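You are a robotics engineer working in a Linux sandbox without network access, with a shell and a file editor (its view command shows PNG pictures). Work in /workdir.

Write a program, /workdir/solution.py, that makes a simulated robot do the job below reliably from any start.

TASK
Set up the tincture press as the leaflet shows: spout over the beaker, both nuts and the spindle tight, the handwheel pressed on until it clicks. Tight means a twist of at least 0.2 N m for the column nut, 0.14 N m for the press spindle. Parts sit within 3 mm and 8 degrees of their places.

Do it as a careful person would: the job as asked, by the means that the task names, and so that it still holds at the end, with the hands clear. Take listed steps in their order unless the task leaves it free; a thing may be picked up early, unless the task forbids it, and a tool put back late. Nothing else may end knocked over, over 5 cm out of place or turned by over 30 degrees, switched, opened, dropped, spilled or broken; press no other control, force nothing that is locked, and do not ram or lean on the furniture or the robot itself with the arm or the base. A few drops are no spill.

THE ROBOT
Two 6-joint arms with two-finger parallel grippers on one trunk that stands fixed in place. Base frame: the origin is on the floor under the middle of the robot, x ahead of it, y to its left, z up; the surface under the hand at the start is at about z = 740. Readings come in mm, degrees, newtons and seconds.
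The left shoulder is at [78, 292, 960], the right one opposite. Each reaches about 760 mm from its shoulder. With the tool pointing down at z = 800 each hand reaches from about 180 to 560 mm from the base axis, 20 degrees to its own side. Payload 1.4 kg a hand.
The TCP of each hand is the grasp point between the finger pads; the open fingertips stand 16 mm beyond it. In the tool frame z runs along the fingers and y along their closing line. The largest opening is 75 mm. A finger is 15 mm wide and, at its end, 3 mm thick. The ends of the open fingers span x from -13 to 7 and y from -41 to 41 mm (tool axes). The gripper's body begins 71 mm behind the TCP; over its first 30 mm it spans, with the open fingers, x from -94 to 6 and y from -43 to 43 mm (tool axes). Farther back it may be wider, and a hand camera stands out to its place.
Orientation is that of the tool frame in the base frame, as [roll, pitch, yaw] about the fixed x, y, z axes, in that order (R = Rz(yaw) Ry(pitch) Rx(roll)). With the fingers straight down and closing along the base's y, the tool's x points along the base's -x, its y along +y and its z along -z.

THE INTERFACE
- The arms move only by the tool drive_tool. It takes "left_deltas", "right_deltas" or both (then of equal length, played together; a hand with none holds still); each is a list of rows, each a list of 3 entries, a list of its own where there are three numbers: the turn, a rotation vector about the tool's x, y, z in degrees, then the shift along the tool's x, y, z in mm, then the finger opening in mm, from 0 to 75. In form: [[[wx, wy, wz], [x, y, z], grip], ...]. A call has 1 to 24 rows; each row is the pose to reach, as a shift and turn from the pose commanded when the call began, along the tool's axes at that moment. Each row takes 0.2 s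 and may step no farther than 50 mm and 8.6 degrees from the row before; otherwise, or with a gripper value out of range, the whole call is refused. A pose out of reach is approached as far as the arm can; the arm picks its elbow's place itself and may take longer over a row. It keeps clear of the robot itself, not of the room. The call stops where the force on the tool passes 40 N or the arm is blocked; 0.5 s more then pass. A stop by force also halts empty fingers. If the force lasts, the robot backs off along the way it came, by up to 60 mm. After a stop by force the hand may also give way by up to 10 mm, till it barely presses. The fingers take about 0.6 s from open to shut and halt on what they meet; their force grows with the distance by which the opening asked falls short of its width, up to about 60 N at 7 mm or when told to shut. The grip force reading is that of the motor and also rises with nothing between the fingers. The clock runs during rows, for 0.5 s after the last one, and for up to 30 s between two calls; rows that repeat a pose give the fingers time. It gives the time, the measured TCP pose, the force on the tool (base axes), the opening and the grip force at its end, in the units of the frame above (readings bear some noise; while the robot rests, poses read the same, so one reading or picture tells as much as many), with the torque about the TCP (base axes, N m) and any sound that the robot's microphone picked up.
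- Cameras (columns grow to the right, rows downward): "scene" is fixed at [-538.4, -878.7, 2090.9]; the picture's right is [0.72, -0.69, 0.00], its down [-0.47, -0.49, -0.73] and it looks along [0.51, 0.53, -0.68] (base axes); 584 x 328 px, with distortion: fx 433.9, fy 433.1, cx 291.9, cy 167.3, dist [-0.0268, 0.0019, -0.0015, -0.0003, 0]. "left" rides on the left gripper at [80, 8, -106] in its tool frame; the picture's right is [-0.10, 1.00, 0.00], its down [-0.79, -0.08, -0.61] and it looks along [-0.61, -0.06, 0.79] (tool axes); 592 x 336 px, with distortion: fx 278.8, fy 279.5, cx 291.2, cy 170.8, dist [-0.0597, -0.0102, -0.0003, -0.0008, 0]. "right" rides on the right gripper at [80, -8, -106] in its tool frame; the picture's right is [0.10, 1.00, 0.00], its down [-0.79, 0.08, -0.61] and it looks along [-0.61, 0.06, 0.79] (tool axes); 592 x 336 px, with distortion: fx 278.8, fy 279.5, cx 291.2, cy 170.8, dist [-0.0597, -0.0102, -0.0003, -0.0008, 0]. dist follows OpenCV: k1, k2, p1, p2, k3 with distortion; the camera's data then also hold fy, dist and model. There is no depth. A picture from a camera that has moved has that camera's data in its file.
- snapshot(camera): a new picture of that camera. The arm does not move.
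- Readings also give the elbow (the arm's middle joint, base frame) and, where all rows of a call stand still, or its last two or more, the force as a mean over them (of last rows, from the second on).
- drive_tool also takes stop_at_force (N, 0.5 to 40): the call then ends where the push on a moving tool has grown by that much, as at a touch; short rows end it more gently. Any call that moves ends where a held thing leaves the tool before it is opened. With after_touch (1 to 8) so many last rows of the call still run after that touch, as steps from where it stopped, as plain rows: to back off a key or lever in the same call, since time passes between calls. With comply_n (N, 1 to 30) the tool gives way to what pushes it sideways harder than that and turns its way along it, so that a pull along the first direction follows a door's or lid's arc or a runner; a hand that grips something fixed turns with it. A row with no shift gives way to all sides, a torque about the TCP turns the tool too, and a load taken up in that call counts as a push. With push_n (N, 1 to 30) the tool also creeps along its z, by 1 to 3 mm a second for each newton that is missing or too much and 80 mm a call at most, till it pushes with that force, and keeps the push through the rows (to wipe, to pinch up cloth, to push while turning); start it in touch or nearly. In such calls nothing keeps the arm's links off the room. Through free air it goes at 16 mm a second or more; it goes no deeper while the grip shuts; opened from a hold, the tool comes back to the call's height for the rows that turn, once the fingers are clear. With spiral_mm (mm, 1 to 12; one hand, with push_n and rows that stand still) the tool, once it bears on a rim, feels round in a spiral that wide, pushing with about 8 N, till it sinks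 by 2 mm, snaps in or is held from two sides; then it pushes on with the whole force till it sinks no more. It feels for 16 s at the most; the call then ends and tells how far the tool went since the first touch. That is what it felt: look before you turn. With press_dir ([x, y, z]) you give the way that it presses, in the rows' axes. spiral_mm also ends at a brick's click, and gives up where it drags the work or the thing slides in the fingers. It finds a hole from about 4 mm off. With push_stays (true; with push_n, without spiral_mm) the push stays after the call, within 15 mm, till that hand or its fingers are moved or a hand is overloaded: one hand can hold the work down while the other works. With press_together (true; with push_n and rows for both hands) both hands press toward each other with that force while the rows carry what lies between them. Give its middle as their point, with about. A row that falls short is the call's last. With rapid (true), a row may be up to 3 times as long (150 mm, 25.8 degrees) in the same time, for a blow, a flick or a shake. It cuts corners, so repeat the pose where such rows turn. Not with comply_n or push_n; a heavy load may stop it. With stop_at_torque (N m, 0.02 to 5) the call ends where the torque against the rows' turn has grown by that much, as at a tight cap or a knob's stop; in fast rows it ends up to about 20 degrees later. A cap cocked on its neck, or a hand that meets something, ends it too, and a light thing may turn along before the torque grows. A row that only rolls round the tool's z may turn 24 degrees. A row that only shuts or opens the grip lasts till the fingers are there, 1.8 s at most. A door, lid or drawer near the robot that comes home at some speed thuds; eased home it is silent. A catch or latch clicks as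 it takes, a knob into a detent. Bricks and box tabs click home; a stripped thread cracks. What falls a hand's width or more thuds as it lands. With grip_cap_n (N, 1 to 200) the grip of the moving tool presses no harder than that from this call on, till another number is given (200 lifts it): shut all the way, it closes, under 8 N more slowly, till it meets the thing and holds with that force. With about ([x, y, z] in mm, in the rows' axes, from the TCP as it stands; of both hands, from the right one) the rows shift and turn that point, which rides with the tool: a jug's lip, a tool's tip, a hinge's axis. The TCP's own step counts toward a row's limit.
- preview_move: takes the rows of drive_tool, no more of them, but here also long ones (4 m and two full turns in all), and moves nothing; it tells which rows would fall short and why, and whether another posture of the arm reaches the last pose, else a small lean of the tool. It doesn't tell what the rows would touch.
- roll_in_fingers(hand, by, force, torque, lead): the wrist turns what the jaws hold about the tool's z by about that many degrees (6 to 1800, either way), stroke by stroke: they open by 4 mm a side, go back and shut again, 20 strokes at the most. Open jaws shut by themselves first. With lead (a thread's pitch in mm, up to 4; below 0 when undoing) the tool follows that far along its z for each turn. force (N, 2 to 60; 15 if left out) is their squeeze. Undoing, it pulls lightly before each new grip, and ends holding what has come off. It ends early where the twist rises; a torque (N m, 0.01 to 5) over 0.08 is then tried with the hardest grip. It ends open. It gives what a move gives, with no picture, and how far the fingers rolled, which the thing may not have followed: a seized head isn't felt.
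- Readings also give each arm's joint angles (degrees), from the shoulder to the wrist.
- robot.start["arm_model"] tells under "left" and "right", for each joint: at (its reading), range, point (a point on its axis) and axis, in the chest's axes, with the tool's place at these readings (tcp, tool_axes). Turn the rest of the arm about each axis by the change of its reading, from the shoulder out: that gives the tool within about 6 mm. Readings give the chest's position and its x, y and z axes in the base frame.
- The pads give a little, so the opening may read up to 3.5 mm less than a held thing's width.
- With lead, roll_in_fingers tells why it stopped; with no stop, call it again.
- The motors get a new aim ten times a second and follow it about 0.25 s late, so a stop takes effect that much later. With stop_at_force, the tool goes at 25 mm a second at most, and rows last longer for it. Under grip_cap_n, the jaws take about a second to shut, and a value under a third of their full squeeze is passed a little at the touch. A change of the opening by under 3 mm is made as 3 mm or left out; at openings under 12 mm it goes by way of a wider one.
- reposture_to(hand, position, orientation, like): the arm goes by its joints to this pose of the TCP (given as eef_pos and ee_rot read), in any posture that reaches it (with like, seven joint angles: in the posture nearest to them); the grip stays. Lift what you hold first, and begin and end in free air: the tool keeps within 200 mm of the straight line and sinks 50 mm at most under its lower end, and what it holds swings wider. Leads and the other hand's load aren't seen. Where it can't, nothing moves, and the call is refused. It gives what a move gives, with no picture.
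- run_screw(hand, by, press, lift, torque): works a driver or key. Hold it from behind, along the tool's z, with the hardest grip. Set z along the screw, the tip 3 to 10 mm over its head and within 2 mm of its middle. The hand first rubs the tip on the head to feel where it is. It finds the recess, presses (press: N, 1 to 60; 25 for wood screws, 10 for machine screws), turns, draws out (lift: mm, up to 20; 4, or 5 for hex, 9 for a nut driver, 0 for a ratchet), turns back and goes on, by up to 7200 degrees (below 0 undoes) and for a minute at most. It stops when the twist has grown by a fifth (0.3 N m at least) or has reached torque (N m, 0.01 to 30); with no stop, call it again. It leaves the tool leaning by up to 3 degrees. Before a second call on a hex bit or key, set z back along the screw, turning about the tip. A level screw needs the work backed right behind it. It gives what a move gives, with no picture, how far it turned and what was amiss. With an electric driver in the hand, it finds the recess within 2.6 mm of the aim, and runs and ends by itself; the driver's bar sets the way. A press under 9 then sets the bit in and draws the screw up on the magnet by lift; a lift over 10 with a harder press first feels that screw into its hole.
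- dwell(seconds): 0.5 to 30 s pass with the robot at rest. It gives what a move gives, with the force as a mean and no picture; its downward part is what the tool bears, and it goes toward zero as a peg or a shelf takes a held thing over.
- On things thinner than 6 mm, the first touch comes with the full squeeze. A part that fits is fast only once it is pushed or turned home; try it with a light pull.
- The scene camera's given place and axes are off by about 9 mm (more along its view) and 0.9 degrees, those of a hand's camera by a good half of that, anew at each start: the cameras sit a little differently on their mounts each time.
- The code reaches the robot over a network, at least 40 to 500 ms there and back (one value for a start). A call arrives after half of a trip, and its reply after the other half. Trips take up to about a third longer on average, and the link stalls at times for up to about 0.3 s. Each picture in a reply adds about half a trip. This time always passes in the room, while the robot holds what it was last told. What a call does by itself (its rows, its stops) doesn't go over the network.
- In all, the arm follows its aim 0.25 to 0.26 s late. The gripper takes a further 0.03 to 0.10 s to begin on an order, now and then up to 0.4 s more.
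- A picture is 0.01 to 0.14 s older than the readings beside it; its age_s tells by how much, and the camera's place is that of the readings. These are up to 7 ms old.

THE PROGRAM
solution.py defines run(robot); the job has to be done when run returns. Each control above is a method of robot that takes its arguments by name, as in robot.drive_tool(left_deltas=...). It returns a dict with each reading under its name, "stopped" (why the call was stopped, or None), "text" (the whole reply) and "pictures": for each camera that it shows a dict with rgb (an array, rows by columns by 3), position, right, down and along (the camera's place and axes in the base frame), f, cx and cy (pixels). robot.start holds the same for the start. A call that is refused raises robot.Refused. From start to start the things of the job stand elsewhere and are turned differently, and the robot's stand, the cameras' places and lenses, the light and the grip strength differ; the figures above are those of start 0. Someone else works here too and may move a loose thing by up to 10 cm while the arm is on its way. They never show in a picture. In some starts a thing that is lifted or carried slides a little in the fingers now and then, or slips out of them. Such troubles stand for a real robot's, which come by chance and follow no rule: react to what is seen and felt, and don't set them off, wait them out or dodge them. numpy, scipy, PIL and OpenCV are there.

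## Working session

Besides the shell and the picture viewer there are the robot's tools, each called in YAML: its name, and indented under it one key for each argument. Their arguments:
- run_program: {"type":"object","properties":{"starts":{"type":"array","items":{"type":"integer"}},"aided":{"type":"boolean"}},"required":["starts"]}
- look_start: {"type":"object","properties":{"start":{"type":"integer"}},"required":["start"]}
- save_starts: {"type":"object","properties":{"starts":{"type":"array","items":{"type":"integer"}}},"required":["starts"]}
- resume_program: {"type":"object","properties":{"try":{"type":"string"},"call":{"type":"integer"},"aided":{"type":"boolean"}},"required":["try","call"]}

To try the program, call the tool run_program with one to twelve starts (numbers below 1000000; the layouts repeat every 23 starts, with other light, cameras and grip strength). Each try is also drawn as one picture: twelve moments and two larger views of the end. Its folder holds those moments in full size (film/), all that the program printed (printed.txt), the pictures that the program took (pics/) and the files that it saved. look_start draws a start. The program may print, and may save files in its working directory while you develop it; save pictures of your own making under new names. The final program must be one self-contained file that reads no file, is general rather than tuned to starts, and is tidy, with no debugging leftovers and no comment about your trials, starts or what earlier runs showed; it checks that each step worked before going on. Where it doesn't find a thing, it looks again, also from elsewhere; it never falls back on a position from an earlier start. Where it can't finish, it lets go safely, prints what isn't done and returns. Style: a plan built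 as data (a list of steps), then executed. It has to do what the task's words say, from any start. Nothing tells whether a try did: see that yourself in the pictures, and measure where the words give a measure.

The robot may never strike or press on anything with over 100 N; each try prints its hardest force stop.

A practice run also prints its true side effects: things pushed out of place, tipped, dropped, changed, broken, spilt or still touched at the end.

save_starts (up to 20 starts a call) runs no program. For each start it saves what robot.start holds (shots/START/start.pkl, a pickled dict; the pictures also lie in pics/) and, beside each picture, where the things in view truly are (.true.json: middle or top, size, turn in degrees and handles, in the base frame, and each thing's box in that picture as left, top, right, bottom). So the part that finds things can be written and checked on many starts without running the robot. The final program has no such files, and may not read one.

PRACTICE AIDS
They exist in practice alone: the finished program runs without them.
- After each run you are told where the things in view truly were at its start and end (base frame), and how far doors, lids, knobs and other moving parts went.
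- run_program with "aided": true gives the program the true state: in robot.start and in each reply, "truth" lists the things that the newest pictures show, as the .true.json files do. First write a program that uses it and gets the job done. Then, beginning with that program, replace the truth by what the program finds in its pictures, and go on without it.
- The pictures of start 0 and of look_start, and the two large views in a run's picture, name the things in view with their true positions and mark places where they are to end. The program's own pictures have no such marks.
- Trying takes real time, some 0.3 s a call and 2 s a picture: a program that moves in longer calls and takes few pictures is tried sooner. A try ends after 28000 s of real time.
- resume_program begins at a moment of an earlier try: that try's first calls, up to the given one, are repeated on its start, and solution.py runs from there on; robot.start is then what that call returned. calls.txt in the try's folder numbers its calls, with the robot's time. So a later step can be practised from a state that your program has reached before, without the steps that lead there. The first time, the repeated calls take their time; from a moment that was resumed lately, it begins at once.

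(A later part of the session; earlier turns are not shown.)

View /workdir/tmp/a.png

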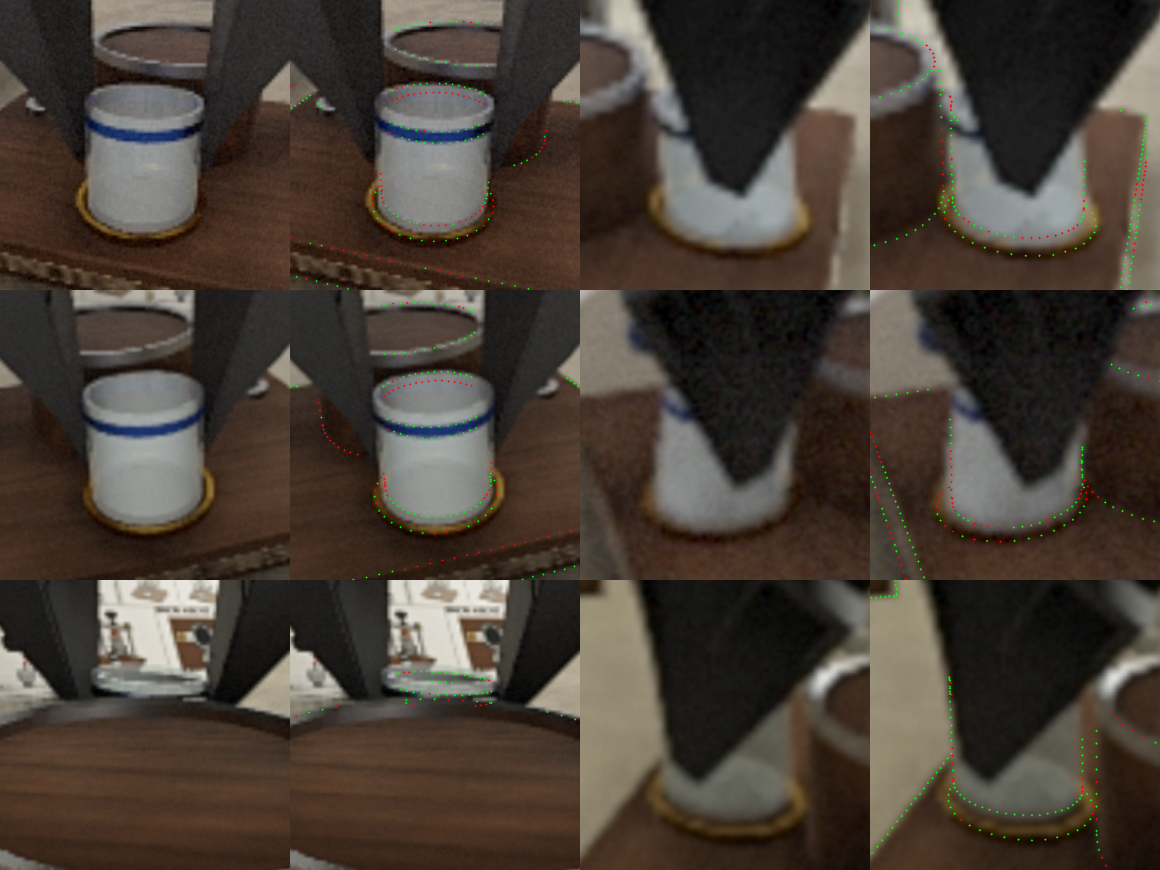

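```bash
cd /workdir && ls && wc -l src/*.py && ls tmp | head -80 && cat mk.sh
```

```text
__pycache__
dev
mk.sh
old
pics
runs
shots
solution.py
src
start0
tmp
   186 src/a_geometry.py
   228 src/b_shapes.py
   242 src/c_vision.py
   206 src/d_belief.py
   230 src/e_arms.py
   311 src/f_planning.py
   158 src/g_finding.py
   170 src/h_scout.py
   297 src/i_carrier.py
   291 src/j_fitter.py
    72 src/k_plan.py
  2391 total
__pycache__
a.png
al0.pkl
al1.pkl
al11.pkl
al12.pkl
al13.pkl
al14.pkl
al15.pkl
al17.pkl
al18.pkl
al19.pkl
al2.pkl
al20.pkl
al21.pkl
al23.pkl
al3.pkl
al5.pkl
al6.pkl
al7.pkl
al8.pkl
all.py
b.png
ba.pkl
cal.pkl
col.py
d0.txt
d1.txt
dbg.py
det.py
det0.pkl
det1.pkl
det2.py
det3.py
det4.py
dev.py
dev2.py
e1.py
e10.py
e11.py
e12.py
e13.py
e2.py
e3.py
e4.py
e5.py
e6.py
e7.py
e8.py
e9.py
ed.py
feas.py
m0.txt
m1.txt
m10.txt
m11.txt
m12.txt
m13.txt
m14.txt
m15.txt
m16.txt
m17.txt
m18.txt
m19.txt
m2.txt
m20.txt
m21.txt
m22.txt
m3.txt
m4.txt
m5.txt
m6.txt
m7.txt
m8.txt
m9.txt
map.py
mock
mount0.pkl
mount1.pkl
mount11.pkl
# dev build: tmp/dev.py; with "s" as first argument also solution.py
cat src/[a-y]_*.py dev/exp.py > tmp/dev.py; python -m py_compile tmp/dev.py
if [ "$1" = s ]; then shift; cat tmp/dev.py $(for f in "$@"; do echo dev/$f.py; done) > solution.py; python -m py_compile solution.py; fi
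```

```bash
cd /workdir && cat src/j_fitter.py src/k_plan.py
```

```text
# ---------------------------------------------------------------- putting the press together

# Where to try, in mm from the seat's middle, when a part will not go in.
FEELERS = ((0, 0, 0), (0, 0, 0), (0.9, 0, 0), (-0.9, 0, 0), (0, 0.9, 0), (0, -0.9, 0))
# Forces (N) and sizes of shaking that ease a part down once it has entered.
EASINGS = ((3, 1.3), (3, 2.0), (5, 1.3), (2, 2.6), (6, 2.0))
# Grips for turning an upright part.
TWIST_GRIPS = {"nut": pinch(3, 6, np.arange(0.0, 61, 5)), "spindle": pinch(62, 6, np.arange(0.0, 91, 7.5))}


@dataclass(eq=False)
class Seat:
    """Where a part belongs. `entry`, `halt` and `slack` are heights above its home."""
    kind: str
    on: str  # the part that it is centred on
    height: float  # of its underside over that part's
    entry: float  # where it first meets what guides it
    halt: float = 0.0  # how far the hand takes it
    slack: float = 1.8  # how much higher still counts as in
    at: tuple = PEDESTAL
    marks: tuple = ((0.0, 0.0, 0.0),)  # the points of the part that are lined up
    aim: float = 1.0  # how exactly it must be lined up
    reach: float = 430.0  # up to which distance from the shoulder the arm is exact enough
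    pitch: float = 0.0  # of its thread
    twist: float = 0.0  # N m that it is tightened to
    thing: Thing = None

    def strain(self, distance):
        return (np.maximum(distance - self.reach, 0) / 80) ** 2 + (np.maximum(275 - distance, 0) / 40) ** 2


class Fitter(Carrier):
    """Seats, screws on and presses on the parts."""

    def part_for(self, seat):
        """The part for a seat; of the nuts, one that is still loose."""
        if seat.thing is None:
            loose = [thing for thing in self.parts if thing.kind == seat.kind and thing.parent is None]
            return min(loose, key=lambda thing: norm(thing.position - self.place(seat)[:3, 3]))
        return seat.thing

    def place(self, seat, yaw=0.0, rise=0.0):
        on = self.part(seat.on)
        x, y, _ = apply(on.pose, np.r_[seat.at, 0] if on is self.base else on.shape.height * UP)
        return raised(pose(rot_z(yaw_of(self.base.pose) + yaw), [x, y, on.position[2] + seat.height]), rise)

    def rise(self, seat):
        return seat.thing.position[2] - self.place(seat)[2, 3]

    def place_base(self, seats):
        """Draws the base to where the arms work well on those seats."""
        def merit(places):
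            total = 0.0
            for seat in seats:
                spot, part = apply(places, np.r_[seat.at, 0]), self.part_for(seat)
                far = [reach_of(side, part.middle) > 590 and side != self.nearest_side(part) for side in SIGN]
                reaches = [reach_of(side, spot) for side in SIGN]
                total += np.min([seat.strain(reach) + RELAY * relay for reach, relay in zip(reaches, far)], 0)
                total += (np.maximum(np.max(reaches, 0) - seat.reach - 150, 0) / 200) ** 2
            return total

        for _ in range(4):
            if not self.haul(self.base, merit, merit(self.base.pose) - RELAY):
                break

    def seating(self, seat):
        """Prices an arm's grips for seating the part."""
        def costs(side, grips):
            T, entry = self.place(seat, 0, seat.halt), seat.entry - seat.halt
            if seat.pitch:
                found = self.room.sweeps(side, seat.thing, T, grips, 0, entry + HOVER, 135)[0]
            else:
                found = self.room.seat_costs(side, seat.thing, T @ HANDLING[seat.kind].spins, grips, entry).min(0)
            return found + seat.strain(reach_of(side, T[:3, 3]))

        return costs

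    def watch(self, arm, seat):
        """Brings the other hand's camera to look at the seat from the side. Returns the arms that see it."""
        points = apply(self.place(seat, 0, seat.entry + np.array([-12.0, -4, 4, 12, 20])), np.array(seat.marks))
        q = self.room.vantage(arm.other, points.reshape(-1, 3), [15, 28, 42], [260, 320, 390, 480], crosswise=True)
        return [arm, arm.other] if self.reaches(arm.other, q, 0) else [arm]

    def see_seat(self, arm, eyes, seat, slip=1.0):
        return self.see_held(arm, eyes, self.base, self.part(seat.on), slip=slip)

    def touch_down(self, arm, eyes, seat, yaw, aside):
        """Lines the part up just over its seat, then lowers it by the shoulder alone, while friction holds the rest."""
        thing, marks = seat.thing, np.array(seat.marks)
        for patience in (0.8, 1.0, 1.2, 1.5, 2.0):
            arc = twists(arm.side, arm.stance.true_joints(), thing.position)[:3, 1]
            q = solve(arm.side, shifted(self.place(seat, yaw, seat.entry), aside) @ inverse(thing.local))
            if self.room.clearances(arm.side, q[None], arm.opening)[0, 2:].min() < -4:
                raise Setback(f"the {seat.kind} has turned too far in the fingers")
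            arm.settle(forward(arm.side, q + [0, 6 / arc[2], 0, 0, 0, 0]), speed=8)
            self.see_seat(arm, eyes, seat, 0.3)
            off = apply(thing.pose, marks) - apply(self.place(seat, yaw, seat.entry), marks) - aside
            above = off[:, 2].mean()
            if norm((off - arc * above / arc[2])[:, :2]).max() < patience * seat.aim:
                break
        q = arm.aim.copy()
        q[1] = arm.joints[1] - (above + 4) / arc[2] - arm.sag[1] + STICTION[1] * arm.friction[1] + 0.3
        arm.run(list(np.linspace(arm.aim, q, 6)[1:]) + [q])
        self.see_seat(arm, eyes, seat, 0.5)

    def ease_down(self, arm, eyes, seat, yaw):
        """Pushes the part lightly and shakes it. Tells whether it went all the way in."""
        thing = seat.thing
        for number, (force, shake) in enumerate(EASINGS):
            rise = self.rise(seat)
            if number > 1:
                arm.glide(self.place(seat, yaw, rise + 3) @ inverse(thing.local), speed=4)
            to = seat.halt if rise < seat.entry - 3 else max(seat.halt, seat.entry - 8)
            arm.bear([self.place(seat, yaw, to) @ inverse(thing.local)], thing.local[:3, 3],
                     -force * UP * (seat.kind != "herb"), shake=shake)
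            self.see_seat(arm, eyes, seat)
            if self.rise(seat) < seat.halt + seat.slack:
                return True
            if self.rise(seat) > seat.entry - 3:
                return False
        return False

    def insert(self, arm, seat, yaw, took=lambda: True):
        """Puts the held part in its seat, anew until it is in and `took()`. Returns the arms that watch."""
        thing = seat.thing
        self.make_way(arm)
        self.travel(arm, self.place(seat, yaw, seat.entry + HOVER) @ inverse(thing.local))
        for aside in FEELERS:
            eyes = self.watch(arm, seat)
            if not self.see_seat(arm, eyes, seat):
                raise Setback(f"the {seat.kind} does not show in the fingers")
            self.touch_down(arm, eyes, seat, yaw, aside)
            if self.ease_down(arm, eyes, seat, yaw) and took():
                return eyes
            arm.bear([self.place(seat, yaw, seat.entry + 9) @ inverse(thing.local)], thing.local[:3, 3], 0 * UP, 6, 1.3)
        raise Setback(f"the {seat.kind} would not go in")

    def stack(self, seat):
        """Sets a part in its seat, lets go, and looks whether it sits right."""
        thing = seat.thing = self.part_for(seat)
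        arm, spins = self.fetch(thing, self.seating(seat)), HANDLING[seat.kind].spins
        costs = self.room.seat_costs(arm.side, thing, self.place(seat, 0, seat.halt) @ spins, inverse(thing.local)[None],
                                     seat.entry - seat.halt)
        yaw = HANDLING[seat.kind].turns[self.best(costs)[0]]
        eyes = self.insert(arm, seat, yaw)
        arm.relax()
        self.let_go(arm, self.base, raised(thing.pose, -seat.halt), (1.5, 1.5, 1.5, 2, 2, 2))
        seated = inverse(self.base.pose) @ self.place(seat, yaw_of(thing.local))
        self.see(eyes[::-1], self.base, self.part(seat.on), thing, guesses=[thing.local, seated])
        miss = inverse(self.place(seat, yaw)) @ thing.pose
        flaw = max(norm(miss[:2, 3]) / 2.5, miss[2, 3] / (seat.slack + 1), tilt_of(miss) / 4,
                   abs(yaw_of(miss)) / 5 if seat.kind == "pan" else 0)
        if flaw > 1 + self.whim / 3 and thing.support >= 0.4 and seat.kind != "herb":
            raise Setback(f"the {seat.kind} sits askew")
        self.settle_in(seat, max(0, self.rise(seat)) if seat.kind == "wheel" else 0)
        for view in self.views:
            self.belief.match(view, thing, 0.5)

    def settle_in(self, seat, rise):
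        """Takes the part to stand upright on its seat's axis."""
        T = pose(rot_z(yaw_of(seat.thing.pose)), self.place(seat, 0, rise)[:3, 3])
        self.belief.put(seat.thing, self.base, inverse(self.base.pose) @ T, (0.7, 0.7, 1, 0.4, 0.4, 2))

    def turn(self, arm, T, grip, first, last, force, **options):
        """Swings the hand round a part at T to the last of two yaws, bearing down. Returns the yaw that it gets to."""
        def yaw():
            middle = (first + last) / 2
            return middle + wrap(yaw_of(inverse(T) @ arm.pose @ inverse(grip)) - middle)

        hands = T @ pose(rot_z(np.linspace(yaw(), last, 17)[1:])) @ grip
        with contextlib.suppress(Stop):
            arm.bear(list(hands), apply(inverse(grip), grip[2, 3] * UP), -force * UP, speed=35, **options)
        return yaw()

    def start_thread(self, seat):
        """Sets the part on its thread and turns it until a light pull no longer lifts it."""
        thing = seat.thing
        arm = self.fetch(thing, self.seating(seat))
        (cost,), (first,), (last,) = self.room.sweeps(
            arm.side, thing, self.place(seat, 0, seat.halt), inverse(thing.local)[None], 0, seat.entry + HOVER - seat.halt, 135)

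        def took():
            self.park(arm.other)
            T, grip = self.place(seat, 0, self.rise(seat)), inverse(thing.local)
            self.turn(arm, T, grip, first, last, 4)
            height = thing.position[2]
            arm.bear([arm.pose], thing.local[:3, 3], 4 * UP, shake=1.3)
            lifted = thing.position[2] - height
            arm.relax()
            if lifted > 4:
                self.turn(arm, raised(T, lifted), grip, last, first, 0)
            return lifted <= 4

        self.insert(arm, seat, first, took)
        self.let_go(arm, self.base, pose(rot_z(yaw_of(thing.pose)), self.place(seat, 0, seat.halt - 1)[:3, 3]), (0.7, 0.7, 2, 0.4, 0.4, 2))

    def screw_on(self, seat):
        """Starts a part on its thread and turns it, stroke by stroke, until the twist stops two strokes running."""
        thing = seat.thing = self.part_for(seat)
        if thing.parent is not self.base:
            self.start_thread(seat)
        handling, grips, rise = HANDLING[seat.kind], TWIST_GRIPS[seat.kind], max(self.rise(seat), 0)
        sweeps = np.array([self.room.sweeps(arm.side, thing, self.place(seat, 0, rise), grips, rise, 0, 210) for arm in self.arms])
        a, g = self.best(sweeps[:, 0] + (180 - tilt_of(grips)) / 50)
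        arm, grip, (first, last) = self.arms[a], grips[g], sweeps[a, 1:, g]
        self.make_way(arm)
        self.travel(arm, backed_off(self.place(seat, first, rise) @ grip, 30), handling.loose)
        self.see([arm], self.base, thing)
        stalled, at_home = False, 0.0
        for _ in range(int((rise / seat.pitch + 3) * 360 / (first - last) * 1.5)):
            T = self.place(seat, 0, max(self.rise(seat), 0))
            if norm(arm.pose[:3, 3] - (T @ pose(rot_z(first)) @ grip)[:3, 3]) > 2.5:
                arm.settle(T @ pose(rot_z(first)) @ grip, speed=10)
            angle = first - self.stroke(arm, seat, T, grip, first, last)
            self.settle_in(seat, max(self.rise(seat) - seat.pitch * angle / 360, 0))
            self.turn(arm, self.place(seat, 0, self.rise(seat)), grip, last, first, 0)
            self.see([arm], self.base, thing)
            at_home += angle * (self.rise(seat) < seat.slack / 2)
            if (stalled and angle < 25) or at_home > 360 * (1 + seat.slack / seat.pitch):
                return self.withdraw(arm, 30)
            stalled = angle < first - last - 8 and self.rise(seat) < 2 * seat.slack
        raise Setback(f"the {seat.kind} did not come tight")

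    def stroke(self, arm, seat, T, grip, first, last):
        """Grips, turns until the twist is enough, and lets go. Returns the yaw that the hand gets to."""
        handling, near = HANDLING[seat.kind], self.rise(seat) < seat.slack + seat.pitch / 2
        arm.jaws(0, 3, grip_cap_n=handling.force)
        if not handling.fits(arm.opening):
            gone = arm.opening < handling.width / 2
            arm.jaws(handling.loose)
            if gone:
                self.mislay(arm, seat.thing)
            raise Setback(f"the jaws missed the {seat.kind}")
        yaw = self.turn(arm, T, grip, first, last, 2, turn=3 if near else 8, stop_at_torque=seat.twist * (2 - near))
        arm.run([arm.joints - arm.sag] * 4, [0, 0, handling.loose, handling.loose])
        return yaw

    def press_on(self, seat):
        """Sets a part in its seat and presses on its middle, harder and harder, until it clicks."""
        if seat.thing is None or seat.thing.parent is not self.base:
            self.link.clicks = 0
            self.stack(seat)
        if self.link.clicks:
            return
        thing, top = seat.thing, seat.thing.shape.height * UP
        hands = pokes(apply(thing.pose, top) + 2 * UP, ANY_TURN, np.arange(0.0, 61, 5), [0])
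        tips = apply(inverse(hands), apply(thing.pose, top))
        costs = [self.room.costs(arm.side, [hands, backed_off(hands, 25)], 0)
                 + [norm(arm.strain(q, tip, UP)) * 4 for q, tip in zip(solve(arm.side, hands), tips)] for arm in self.arms]
        a, k = self.best(np.array(costs))
        arm, hold = self.arms[a], inverse(thing.pose) @ hands[k]
        self.make_way(arm)
        self.travel(arm, backed_off(hands[k], 25), 0)
        self.see([arm], self.base, thing)
        arm.settle(thing.pose @ hold, speed=6)
        for force in (4, 10, 15, 20, 25, 30, 35):
            if not self.link.clicks:
                arm.bear([raised(thing.pose @ hold, -3)], tips[k], -force * UP, shake=1.0)
        arm.relax()
        self.withdraw(arm, 30)
        if not self.link.clicks:
            raise Setback(f"the {seat.kind} did not click")

    def mislay(self, arm, thing):
        """Draws the hand back and looks for a part that is not where it was taken to be."""
        arm.held = None
        self.belief.put(thing, None, lying(thing.kind, *thing.middle[:2]), doubt_on_table(thing.kind, 10))
        self.withdraw(arm, 45)
        self.search(thing, [], norm(CELLS - thing.middle[:2]) < 200)

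    def recover(self):
        """Frees the hands after a setback; what one of them holds is set down on the table."""
        for arm in self.arms:
            thing = arm.held
            arm.relax()
            if thing is None:
                if self.elbow_room(arm) < 15:
                    arm.jaws(min(75, arm.opening + 12), 3)
                    self.withdraw(arm, 45)
            elif arm.empty:
                self.mislay(arm, thing)
            else:
                if slack(solve(arm.side, raised(arm.pose, 30))) > 0:
                    arm.glide(raised(arm.pose, 30), speed=6)
                self.set_down(arm, *self.room.stops(thing))

    def clear_off(self):
        for arm in self.arms:
            self.make_way(arm)


# ---------------------------------------------------------------- the plan

@dataclass
class Step:
    says: str
    action: object
    arguments: tuple = ()
    needed: bool = True


def make_plan():
    """The leaflet's steps in their order."""
    beaker = Seat("beaker", "base", 20, 4, at=BEAKER_RING)
    pan = Seat("pan", "base", 62, 6, marks=((0, 0, 0), (0, -45, 0)), aim=1.4)
    plate = Seat("plate", "pan", 3, 12, halt=4, aim=1.3)
    basket = Seat("basket", "plate", 0, 11)
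    herb = Seat("herb", "basket", 10, 60, halt=29, slack=4, aim=2.5)
    piston = Seat("piston", "basket", 58, 12, slack=3)
    block = Seat("block", "piston", 25, 5, slack=3)
    bar = Seat("bar", "base", COLUMN_TOP, 27.5, marks=((-72, 0, 0), (72, 0, 0)), reach=380)
    nuts = [Seat("nut", "base", 196.3, 8.7, halt=8, slack=3, at=at, reach=390, pitch=1.25, twist=0.3)
            for at in COLUMNS]
    spindle = Seat("spindle", "bar", -15, 37, halt=20, slack=4, reach=340, pitch=5, twist=0.22)
    wheel = Seat("wheel", "spindle", 73, 12, slack=5.5, reach=360)
    return [
        Step("find the parts", Fitter.survey),
        Step("draw the base near", Fitter.place_base, ([beaker, pan, plate, basket, herb, piston, block],), needed=False),
        Step("stand the beaker in the brass ring", Fitter.stack, (beaker,)),
        Step("set the drip pan in the steel ring, its spout over the beaker", Fitter.stack, (pan,)),
        Step("lay the drain plate on the pan's pin", Fitter.stack, (plate,)),
        Step("stand the basket round the plate", Fitter.stack, (basket,)),
        Step("put the herb bundle in the basket", Fitter.stack, (herb,)),
        Step("put the piston in the basket", Fitter.stack, (piston,)),
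        Step("set the pressure block on the piston", Fitter.stack, (block,)),
        Step("draw the base nearer", Fitter.place_base, ([bar, *nuts, spindle, wheel],), needed=False),
        Step("lay the crossbar on the columns", Fitter.stack, (bar,)),
        Step("tighten the first column nut", Fitter.screw_on, (nuts[0],)),
        Step("tighten the second column nut", Fitter.screw_on, (nuts[1],)),
        Step("screw the spindle in tight", Fitter.screw_on, (spindle,)),
        Step("press the handwheel on until it clicks", Fitter.press_on, (wheel,)),
        Step("take the hands clear", Fitter.clear_off),
    ]


def succeeds(action, *arguments):
    try:
        action(*arguments)
    except Setback as setback:
        print("Setback:", setback)
        return False
    return True


def carry_out(fitter, step):
    """Does a step; after a setback, frees the hands and goes about it a little differently."""
    for fitter.whim in (0.0, 0.5, 1.0, 1.5, 2.0)[:5 if step.needed else 3]:
        if succeeds(step.action, fitter, *step.arguments):
            return True
        any(succeeds(fitter.recover) for _ in range(3))
    return False


def run(robot):
    fitter, plan = Fitter(robot), make_plan()
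    for number, step in enumerate(plan):
        if not carry_out(fitter, step) and step.needed:
            succeeds(fitter.clear_off)
            print("Not done:", "; ".join(left.says for left in plan[number:-1] if left.needed))
            return
    print("The press is set up.")
```

```bash
cd /workdir && cat src/a_geometry.py src/b_shapes.py
```

```text
import contextlib
import functools
import itertools
import math
import re
from dataclasses import dataclass, field, replace

import cv2
import numpy as np
from scipy.linalg import block_diag
from scipy.optimize import least_squares
from scipy.spatial.transform import Rotation

# ---------------------------------------------------------------- geometry (mm, degrees)

TABLE = 740.0
UP = np.array([0.0, 0.0, 1.0])
DOWN = np.diag([-1.0, 1.0, -1.0])


def spin(axis, angle):
    """The turn round a coordinate axis. Like most helpers here, it also takes arrays."""
    a, i, j = np.radians(angle), (axis + 1) % 3, (axis + 2) % 3
    R = np.zeros(a.shape + (3, 3))
    R[..., axis, axis] = 1
    R[..., i, i] = R[..., j, j] = np.cos(a)
    R[..., j, i], R[..., i, j] = np.sin(a), -np.sin(a)
    return R


rot_x, rot_y, rot_z = (functools.partial(spin, axis) for axis in range(3))


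def rot(vector):
    return cv2.Rodrigues(np.radians(np.asarray(vector, float)))[0]


def rotvec(R):
    return Rotation.from_matrix(R).as_rotvec(degrees=True)


def pose(R=np.eye(3), p=np.zeros(3)):
    T = np.zeros(np.broadcast_shapes(R.shape[:-2], np.shape(p)[:-1]) + (4, 4))
    T[..., :3, :3], T[..., :3, 3], T[..., 3, 3] = R, p, 1
    return T


def inverse(T):
    return np.linalg.inv(T)


def apply(T, points):
    if np.ndim(points) == 1:
        return T[..., :3, :3] @ points + T[..., :3, 3]
    return points @ np.swapaxes(T[..., :3, :3], -1, -2) + T[..., None, :3, 3]


def shifted(T, by):
    return pose(T[..., :3, :3], T[..., :3, 3] + by)


def raised(T, by):
    return shifted(T, np.multiply.outer(by, UP))


def turned(T, angle, about):
    """T after a turn round the vertical through a point."""
    R = rot_z(angle)
    return pose(R, about - (R @ about[..., None])[..., 0]) @ T


def between(A, B, t):
    return pose(A[:3, :3] @ rot(rotvec(A[:3, :3].T @ B[:3, :3]) * t), A[:3, 3] * (1 - t) + B[:3, 3] * t)


def on_table(x, y, yaw=0.0):
    return pose(rot_z(yaw), [x, y, TABLE])


def hand_pose(p, yaw, pitch):
    """The fingers close level and point `pitch` off straight down, towards `yaw`."""
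    return pose(rot_z(yaw) @ rot_y(np.negative(pitch)) @ DOWN, p)


def wrap(angle, period=360.0):
    return (angle + period / 2) % period - period / 2


def bearing(v):
    return np.degrees(np.arctan2(v[..., 1], v[..., 0]))


def heading(angle):
    return rot_z(angle)[..., 0]


def yaw_of(T):
    return bearing(T[..., :3, 0])


def tilt_of(T):
    return np.degrees(np.arccos(np.clip(T[..., 2, 2], -1, 1)))


def norm(v):
    return np.sqrt(np.square(v).sum(-1))


def unit(v):
    return v / (norm(v)[..., None] + 1e-9)


def grid(*axes):
    return np.stack(np.meshgrid(*axes, indexing="ij"), -1).reshape(-1, len(axes))


def span(half, step):
    n = int(half / step + 1e-6)
    return np.arange(-n, n + 1) * step


def best_of(costs):
    return np.unravel_index(costs.argmin(), costs.shape)


# ---------------------------------------------------------------- arm kinematics

SIGN = {"left": 1, "right": -1}
LOW = np.array([-148.0, -88, 2, -88, 2, -118])
HIGH = np.array([173.0, 118, 175, 88, 178, 118])
UPPER_ARM, FOREARM, WRIST = 264.0, np.array([245.0, 0, 60]), 74.0
HAND = np.array([44.0, 0, 166.3])


def shoulder(side):
    return np.array([60.0, 300.0 * SIGN[side], 960.0])


def chain(side, q):
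    """A point on each joint's axis, the axes, and the tool's pose."""
    s = SIGN[side]
    A1 = rot_z(-s * q[..., 0])
    A2 = A1 @ rot_y(q[..., 1])
    A3 = A2 @ rot_y(q[..., 2] - 90)
    A4 = A3 @ rot_y(q[..., 3] - 90)
    A5 = A4 @ rot_x(s * (q[..., 4] - 90))
    R = A5 @ rot_z(s * q[..., 5]) @ DOWN
    p2 = shoulder(side) + 20 * A1[..., 0]
    p3 = p2 + UPPER_ARM * A2[..., 2]
    p4 = p3 + A3 @ FOREARM
    p5 = p4 - WRIST * A4[..., 2]
    axes = [-s * A1[..., 2], A1[..., 1], A1[..., 1], A1[..., 1], s * A4[..., 0], s * A5[..., 2]]
    return np.stack([p2 - 20 * A1[..., 0], p2, p3, p4, p5, p5], -2), np.stack(axes, -2), pose(R, p5 + R @ HAND)


def forward(side, q):
    return chain(side, q)[2]


def solve(side, T):
    """The joint angles for a tool pose. Where it is too far away, the elbow comes out stretched."""
    s = SIGN[side]
    w = T[..., :3, 3] - T[..., :3, :3] @ HAND - shoulder(side)
    azimuth = bearing(w)
    M = rot_z(-azimuth) @ T[..., :3, :3] @ DOWN
    lean = np.arctan2(M[..., 0, 2], M[..., 2, 2])
    swing = np.arcsin(np.clip(-M[..., 1, 2], -1, 1))
    roll = np.arctan2(M[..., 1, 0], M[..., 1, 1])
    r, z = norm(w[..., :2]) - 20 + WRIST * np.sin(lean), w[..., 2] + WRIST * np.cos(lean)
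    fore = norm(FOREARM)
    bend = np.arccos(np.clip((r * r + z * z - UPPER_ARM ** 2 - fore ** 2) / (2 * UPPER_ARM * fore), -1, 1))
    q2 = np.degrees(np.arctan2(r, z) - np.arctan2(fore * np.sin(bend), UPPER_ARM + fore * np.cos(bend)))
    q3 = np.degrees(bend + math.atan2(FOREARM[2], FOREARM[0]))
    return np.stack([-s * azimuth, q2, q3, np.degrees(lean) + 180 - q2 - q3,
                     90 + s * np.degrees(swing), s * np.degrees(roll)], -1)


def slack(q):
    """How many degrees the joints are from their limits and the elbow from being stretched."""
    return np.minimum(np.minimum(q - LOW, HIGH - q).min(-1), 0.6 * (q[..., 2] - 24))


def twists(side, q, about):
    """Per degree of each joint: the shift of a point riding on the tool, and the tool's turn."""
    points, axes, _ = chain(side, q)
    return np.vstack([np.radians(np.cross(axes, about - points)).T, axes.T])


# ---------------------------------------------------------------- shapes of the parts

def circle(r, z, at, step):
    n = max(10, int(2 * math.pi * r / step))
    a = (np.arange(n) + 0.5) * 2 * math.pi / n
    return (np.c_[at[0] + r * np.cos(a), at[1] + r * np.sin(a), np.full(n, z)],
            np.c_[-np.sin(a), np.cos(a), np.zeros(n)])


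def segment(a, b, step):
    a, b = np.asarray(a, float), np.asarray(b, float)
    n = max(2, int(norm(b - a) / step))
    return a + (b - a) * ((np.arange(n) + 0.5) / n)[:, None], np.tile((b - a) / norm(b - a), (n, 1))


@dataclass
class Drum:
    """A cylinder along the part's z. `shows` names its plain edges: top, bottom, sides."""
    r: float
    z0: float
    z1: float
    shows: str = "tbs"
    at: tuple = (0.0, 0.0)
    hollow: bool = False
    wire = False

    def edges(self, eye, step):
        found = [circle(self.r, z, self.at, step) for z, key in ((self.z1, "t"), (self.z0, "b")) if key in self.shows]
        if "s" in self.shows:
            away = eye[:2] - self.at
            half = math.degrees(math.acos(min(1.0, self.r / max(norm(away), 1e-6))))
            for angle in (bearing(away) - half, bearing(away) + half):
                foot = np.r_[self.at, 0.0] + self.r * heading(angle)
                found.append(segment(foot + self.z0 * UP, foot + self.z1 * UP, step))
        return found

    def hides(self, points, rays, near):
        o = points[:, :2] - self.at
        a, b = (rays[:, :2] ** 2).sum(1), (o * rays[:, :2]).sum(1)
        disc = b * b - a * ((o * o).sum(1) - (self.r - 0.3) ** 2)
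        root = np.sqrt(np.maximum(disc, 0))
        enter, leave = (-b - root) / a, (-b + root) / a
        za, zb = (self.z0 + 0.3 - points[:, 2]) / rays[:, 2], (self.z1 - 0.3 - points[:, 2]) / rays[:, 2]
        low, high = np.maximum(np.minimum(za, zb), near), np.minimum(np.maximum(za, zb), 1)
        if self.hollow:
            return (disc > 0) & (((enter > low) & (enter < high)) | ((leave > low) & (leave < high)))
        return (disc > 0) & (np.maximum(enter, low) < np.minimum(leave, high))

    def distance(self, points):
        radial = norm(points[:, :2] - self.at) - self.r
        if self.hollow:
            radial = np.abs(radial + 0.7) - 0.7
        axial = np.maximum(self.z0 - points[:, 2], points[:, 2] - self.z1)
        return np.hypot(np.maximum(radial, 0), np.maximum(axial, 0)) + np.minimum(np.maximum(radial, axial), 0)

    def skin(self):
        return [circle(self.r, z, self.at, 8)[0] for z in np.linspace(self.z0, self.z1, 2 + int((self.z1 - self.z0) / 20))]

    def corners(self):
        return grid([self.at[0] - self.r, self.at[0] + self.r], [self.at[1] - self.r, self.at[1] + self.r],
                    [self.z0, self.z1])


@dataclass
class Box:
    low: tuple
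    high: tuple
    shows: bool = True
    wire = False

    def edges(self, eye, step):
        pairs = itertools.combinations(self.corners(), 2) if self.shows else ()
        return [segment(a, b, step) for a, b in pairs if np.count_nonzero(a != b) == 1]

    def hides(self, points, rays, near):
        a, b = (np.add(self.low, 0.3) - points) / rays, (np.subtract(self.high, 0.3) - points) / rays
        return np.maximum(np.minimum(a, b).max(1), near) < np.minimum(np.maximum(a, b).min(1), 1)

    def distance(self, points):
        out = np.maximum(self.low - points, points - self.high)
        return norm(np.maximum(out, 0)) + np.minimum(out.max(1), 0)

    def skin(self):
        return [self.corners()] + [points for points, _ in Box(self.low, self.high).edges(None, 10)]

    def corners(self):
        return grid(*zip(self.low, self.high))


@dataclass
class Ring:
    """A circle drawn on a part: the edge of a hole, or the middle of a thin wire."""
    r: float
    z: float
    at: tuple = (0.0, 0.0)
    wire: bool = False
    near_half: bool = False

    def edges(self, eye, step):
        points, directions = circle(self.r, self.z, self.at, min(step, self.r / 3))
        seen = ((points[:, :2] - self.at) * (eye - points)[:, :2]).sum(1) > (0 if self.near_half else -np.inf)
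        return [(points[seen], directions[seen])]


@dataclass
class Line:
    a: tuple
    b: tuple
    wire: bool = False

    def edges(self, eye, step):
        return [segment(self.a, self.b, step)]


class Shape:
    def __init__(self, *pieces, step=3.0):
        self.pieces, self.step = pieces, step
        self.solids = [p for p in pieces if isinstance(p, (Drum, Box))]
        corners = np.vstack([p.corners() for p in self.solids])
        self.low, self.high = corners.min(0), corners.max(0)
        self.middle = (self.low + self.high) / 2
        self.radius = norm(self.high - self.low) / 2
        self.height = self.high[2]
        self.skin = np.vstack([points for solid in self.solids for points in solid.skin()])

    def outline(self, eye):
        """Points on the edges as seen from `eye`, their directions, and which are wires."""
        found = [(p, d, np.full(len(p), piece.wire)) for piece in self.pieces for p, d in piece.edges(eye, self.step)]
        return tuple(np.concatenate(column) for column in zip(*found))

    def hides(self, eye, points):
        rays = eye - points
        rays[np.abs(rays) < 1e-6] = 1e-6
        near = 1 / norm(rays)
        return np.any([solid.hides(points, rays, near) for solid in self.solids], axis=0)

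    def distance(self, points):
        return np.min([solid.distance(points) for solid in self.solids], axis=0)


PEDESTAL = (0.0, 22.0)
BEAKER_RING = (0.0, -45.5)
COLUMNS = ((72.0, 22.0), (-72.0, 22.0))
BOARD_TOP, PEDESTAL_TOP, COLUMN_TOP, STUD_TOP = 18.0, 64.0, 178.5, 205.0
SPOUT = Shape(Box((-7, -62, 5), (7, -38, 6.5), False), Line((-6.3, -61.8, 5.7), (6.3, -61.8, 5.7), True),
              *[line for x in (-6.3, 6.3) for line in (
                  Line((x, -38, 13.8), (x, -61.8, 13.8), True), Line((x, -61.8, 13.8), (x, -61.8, 5), True),
                  Line((1.1 * x, -38, 5), (1.1 * x, -61.8, 5)))], step=2.0)

SHAPES = {
    "base": Shape(Box((-100, -78, 0), (100, 78, BOARD_TOP)), Drum(42, BOARD_TOP, PEDESTAL_TOP, "bs", PEDESTAL),
                  Ring(40.5, 65.6, PEDESTAL, True), Ring(23.1, 19.9, BEAKER_RING, True),
                  *[piece for at in COLUMNS for piece in (
                      Drum(12.4, BOARD_TOP, 23.7, "t", at), Drum(7.7, 26, COLUMN_TOP, "ts", at),
                      Drum(3.9, COLUMN_TOP, STUD_TOP, "ts", at))], step=4.0),
    "beaker": Shape(Drum(20, 0, 39.6, "bs", hollow=True), Ring(20, 31.9), Ring(20, 35.7), step=2.5),
    "pan": Shape(Drum(38, 0, 22, "s", hollow=True), Ring(38, 0, near_half=True), Ring(36.7, 1.6),
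                 Ring(37.4, 21.6, wire=True), *SPOUT.pieces, step=2.5),
    "plate": Shape(Drum(26.3, 0.3, 10, "tb"), Ring(3.8, 9.7)),
    "basket": Shape(Drum(29, 0, 70, "bs", hollow=True), Ring(28.4, 70, wire=True)),
    "herb": Shape(Drum(23.7, 1, 47), Ring(24, 24, wire=True, near_half=True)),
    "piston": Shape(Drum(26.4, 0, 12), Drum(10.8, 12, 29.5, "ts")),
    "block": Shape(Drum(22, 0, 24), Ring(7.6, 24)),
    "bar": Shape(Box((-88, -15, 0), (88, 15, 17.8)), Drum(13.8, 17.8, 22, "tb"), Ring(8.2, 22),
                 Ring(4.3, 17.8, (72, 0)), Ring(4.3, 17.8, (-72, 0))),
    "nut": Shape(Drum(13.9, 4, 14), Drum(8.5, 0, 4, ""), Ring(4.0, 14), step=2.0),
    "spindle": Shape(Drum(5.7, 0, 23.4, "bs"), Drum(6.3, 23.4, 60.7, "s"), Drum(12.8, 60.7, 74.3),
                     Drum(3.9, 74.3, 85.2, "ts"), step=2.0),
    "wheel": Shape(Drum(28.5, 5.8, 18), Drum(12, 0, 5.8, "")),
    "rest": Shape(Box((-32, -32, 0), (32, 32, 34)), Ring(7, 34)),
}


def lying(kind, x, y, yaw=0.0):
    """The pose of a part that lies on the table by itself."""
    flat = pose(rot_y(-83.3) @ rot_z(180), [42, 0, 5.7]) if kind == "spindle" else pose()
    return on_table(x, y, yaw) @ flat


# Straight edges of the left gripper's fingers with the jaws shut; the right one is its mirror image.
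FINGER_EDGES = np.array([
    [-8.36, -0.12, 13.25, -43.27, -1.68, -27.13], [7.11, -2.64, 12.95, 6.61, -7.1, -9.8],
    [7.1, -8.47, -15.53, 6.92, -22.85, -49.58], [3.0, -24.25, -62.44, -10.0, -24.28, -62.4],
    [-7.64, 0.12, 12.42, -36.09, 1.47, -20.13], [7.04, 3.04, 13.08, 6.91, 6.75, -7.13],
    [7.08, 7.59, -12.45, 6.64, 20.31, -41.87], [5.44, 24.47, -50.0, 4.77, 25.06, -63.89]])
FINGER_DARK_SIDE = np.array([1, -1, -1, -1, -1, 1, 1, 1])
FINGER_HULLS = (
    [[7, 0, 16], [-8, 0, 16], [7, 3, 16], [7, 7, -10], [-29, 0, -10], [-29, 4, -10]],
    [[7, 7, -10], [7, 0, -10], [-29, 0, -10], [7, 24, -47], [6, 25, -66], [-62, 0, -42], [-56, 25, -56],
     [-62, 0, -66], [6, 0, -66]],
    [[-62, 0, -42], [-95, 0, -53], [-95, 0, -66], [-95, 25, -66], [-95, 25, -56], [-56, 25, -56], [-56, 25, -66]])


def gripper_hulls(side, opening):
    """Convex pieces of the gripper, in the tool's frame."""
    half = opening / 2
    hulls = [(np.array(hull, float) + [0, half, 0]) * [1, way, 1] for hull in FINGER_HULLS for way in (1, -1)]
    hulls.append(grid([-10, 7], [half - 33, half + 20], [-76, -65]) * [1, SIGN[side], 1])
    hulls.append(grid([-94, 6], [-43, 43], [-92, -75]))
    return hulls


@functools.lru_cache(maxsize=None)
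def gripper_balls(side, opening):
    """The gripper as balls (x, y, z, radius in the tool's frame), with a margin that grows away from the tips."""
    points = np.vstack([np.linspace(a, b, 2 + int(norm(a - b) / 5)) for hull in gripper_hulls(side, opening)[:6]
                        for a, b in itertools.combinations(hull, 2)])
    cells = np.floor(points / np.where(points[:, 2:] > -12, [6, 3, 6], [13, 9, 13]))
    points = points[np.unique(cells, axis=0, return_index=True)[1]]
    fingers = np.c_[points, np.interp(-points[:, 2], [0, 60], [0, 6])]
    rails = np.c_[grid(np.linspace(-84, -4, 4), [-32, 0, 32], [-80]), np.full(12, 21)]
    return np.vstack([fingers, rails, [[-44, 0, -112, 42], [-44, 0, -140, 42], [-44, 0, -170, 46], [5, 0, -120, 20],
                                       [30, 0, -120, 20], [56, 0, -120, 20], [84, 8 * SIGN[side], -117, 32]]])


def arm_balls(side, q, opening):
    """Middles and radii of balls that cover an arm, for each of the postures."""
    points, _, tool = chain(side, q)
    hand = gripper_balls(side, round(opening))
    links = [np.linspace(points[..., k, :], points[..., k + 1, :], n, axis=-2) for k, n in ((1, 6), (2, 7), (3, 2))]
    radii = np.r_[0, np.full(5, 60), np.full(7, 52), np.full(2, 48), hand[:, 3]]
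    return np.concatenate(links + [apply(tool, hand[:, :3])], -2), radii


BODY = Shape(Box((-80, -450, 850), (162, 450, 895)), Box((-80, -450, TABLE), (140, 450, 850)),
             *[Drum(58, 895, 1050, at=shoulder(side)[:2]) for side in SIGN])
```

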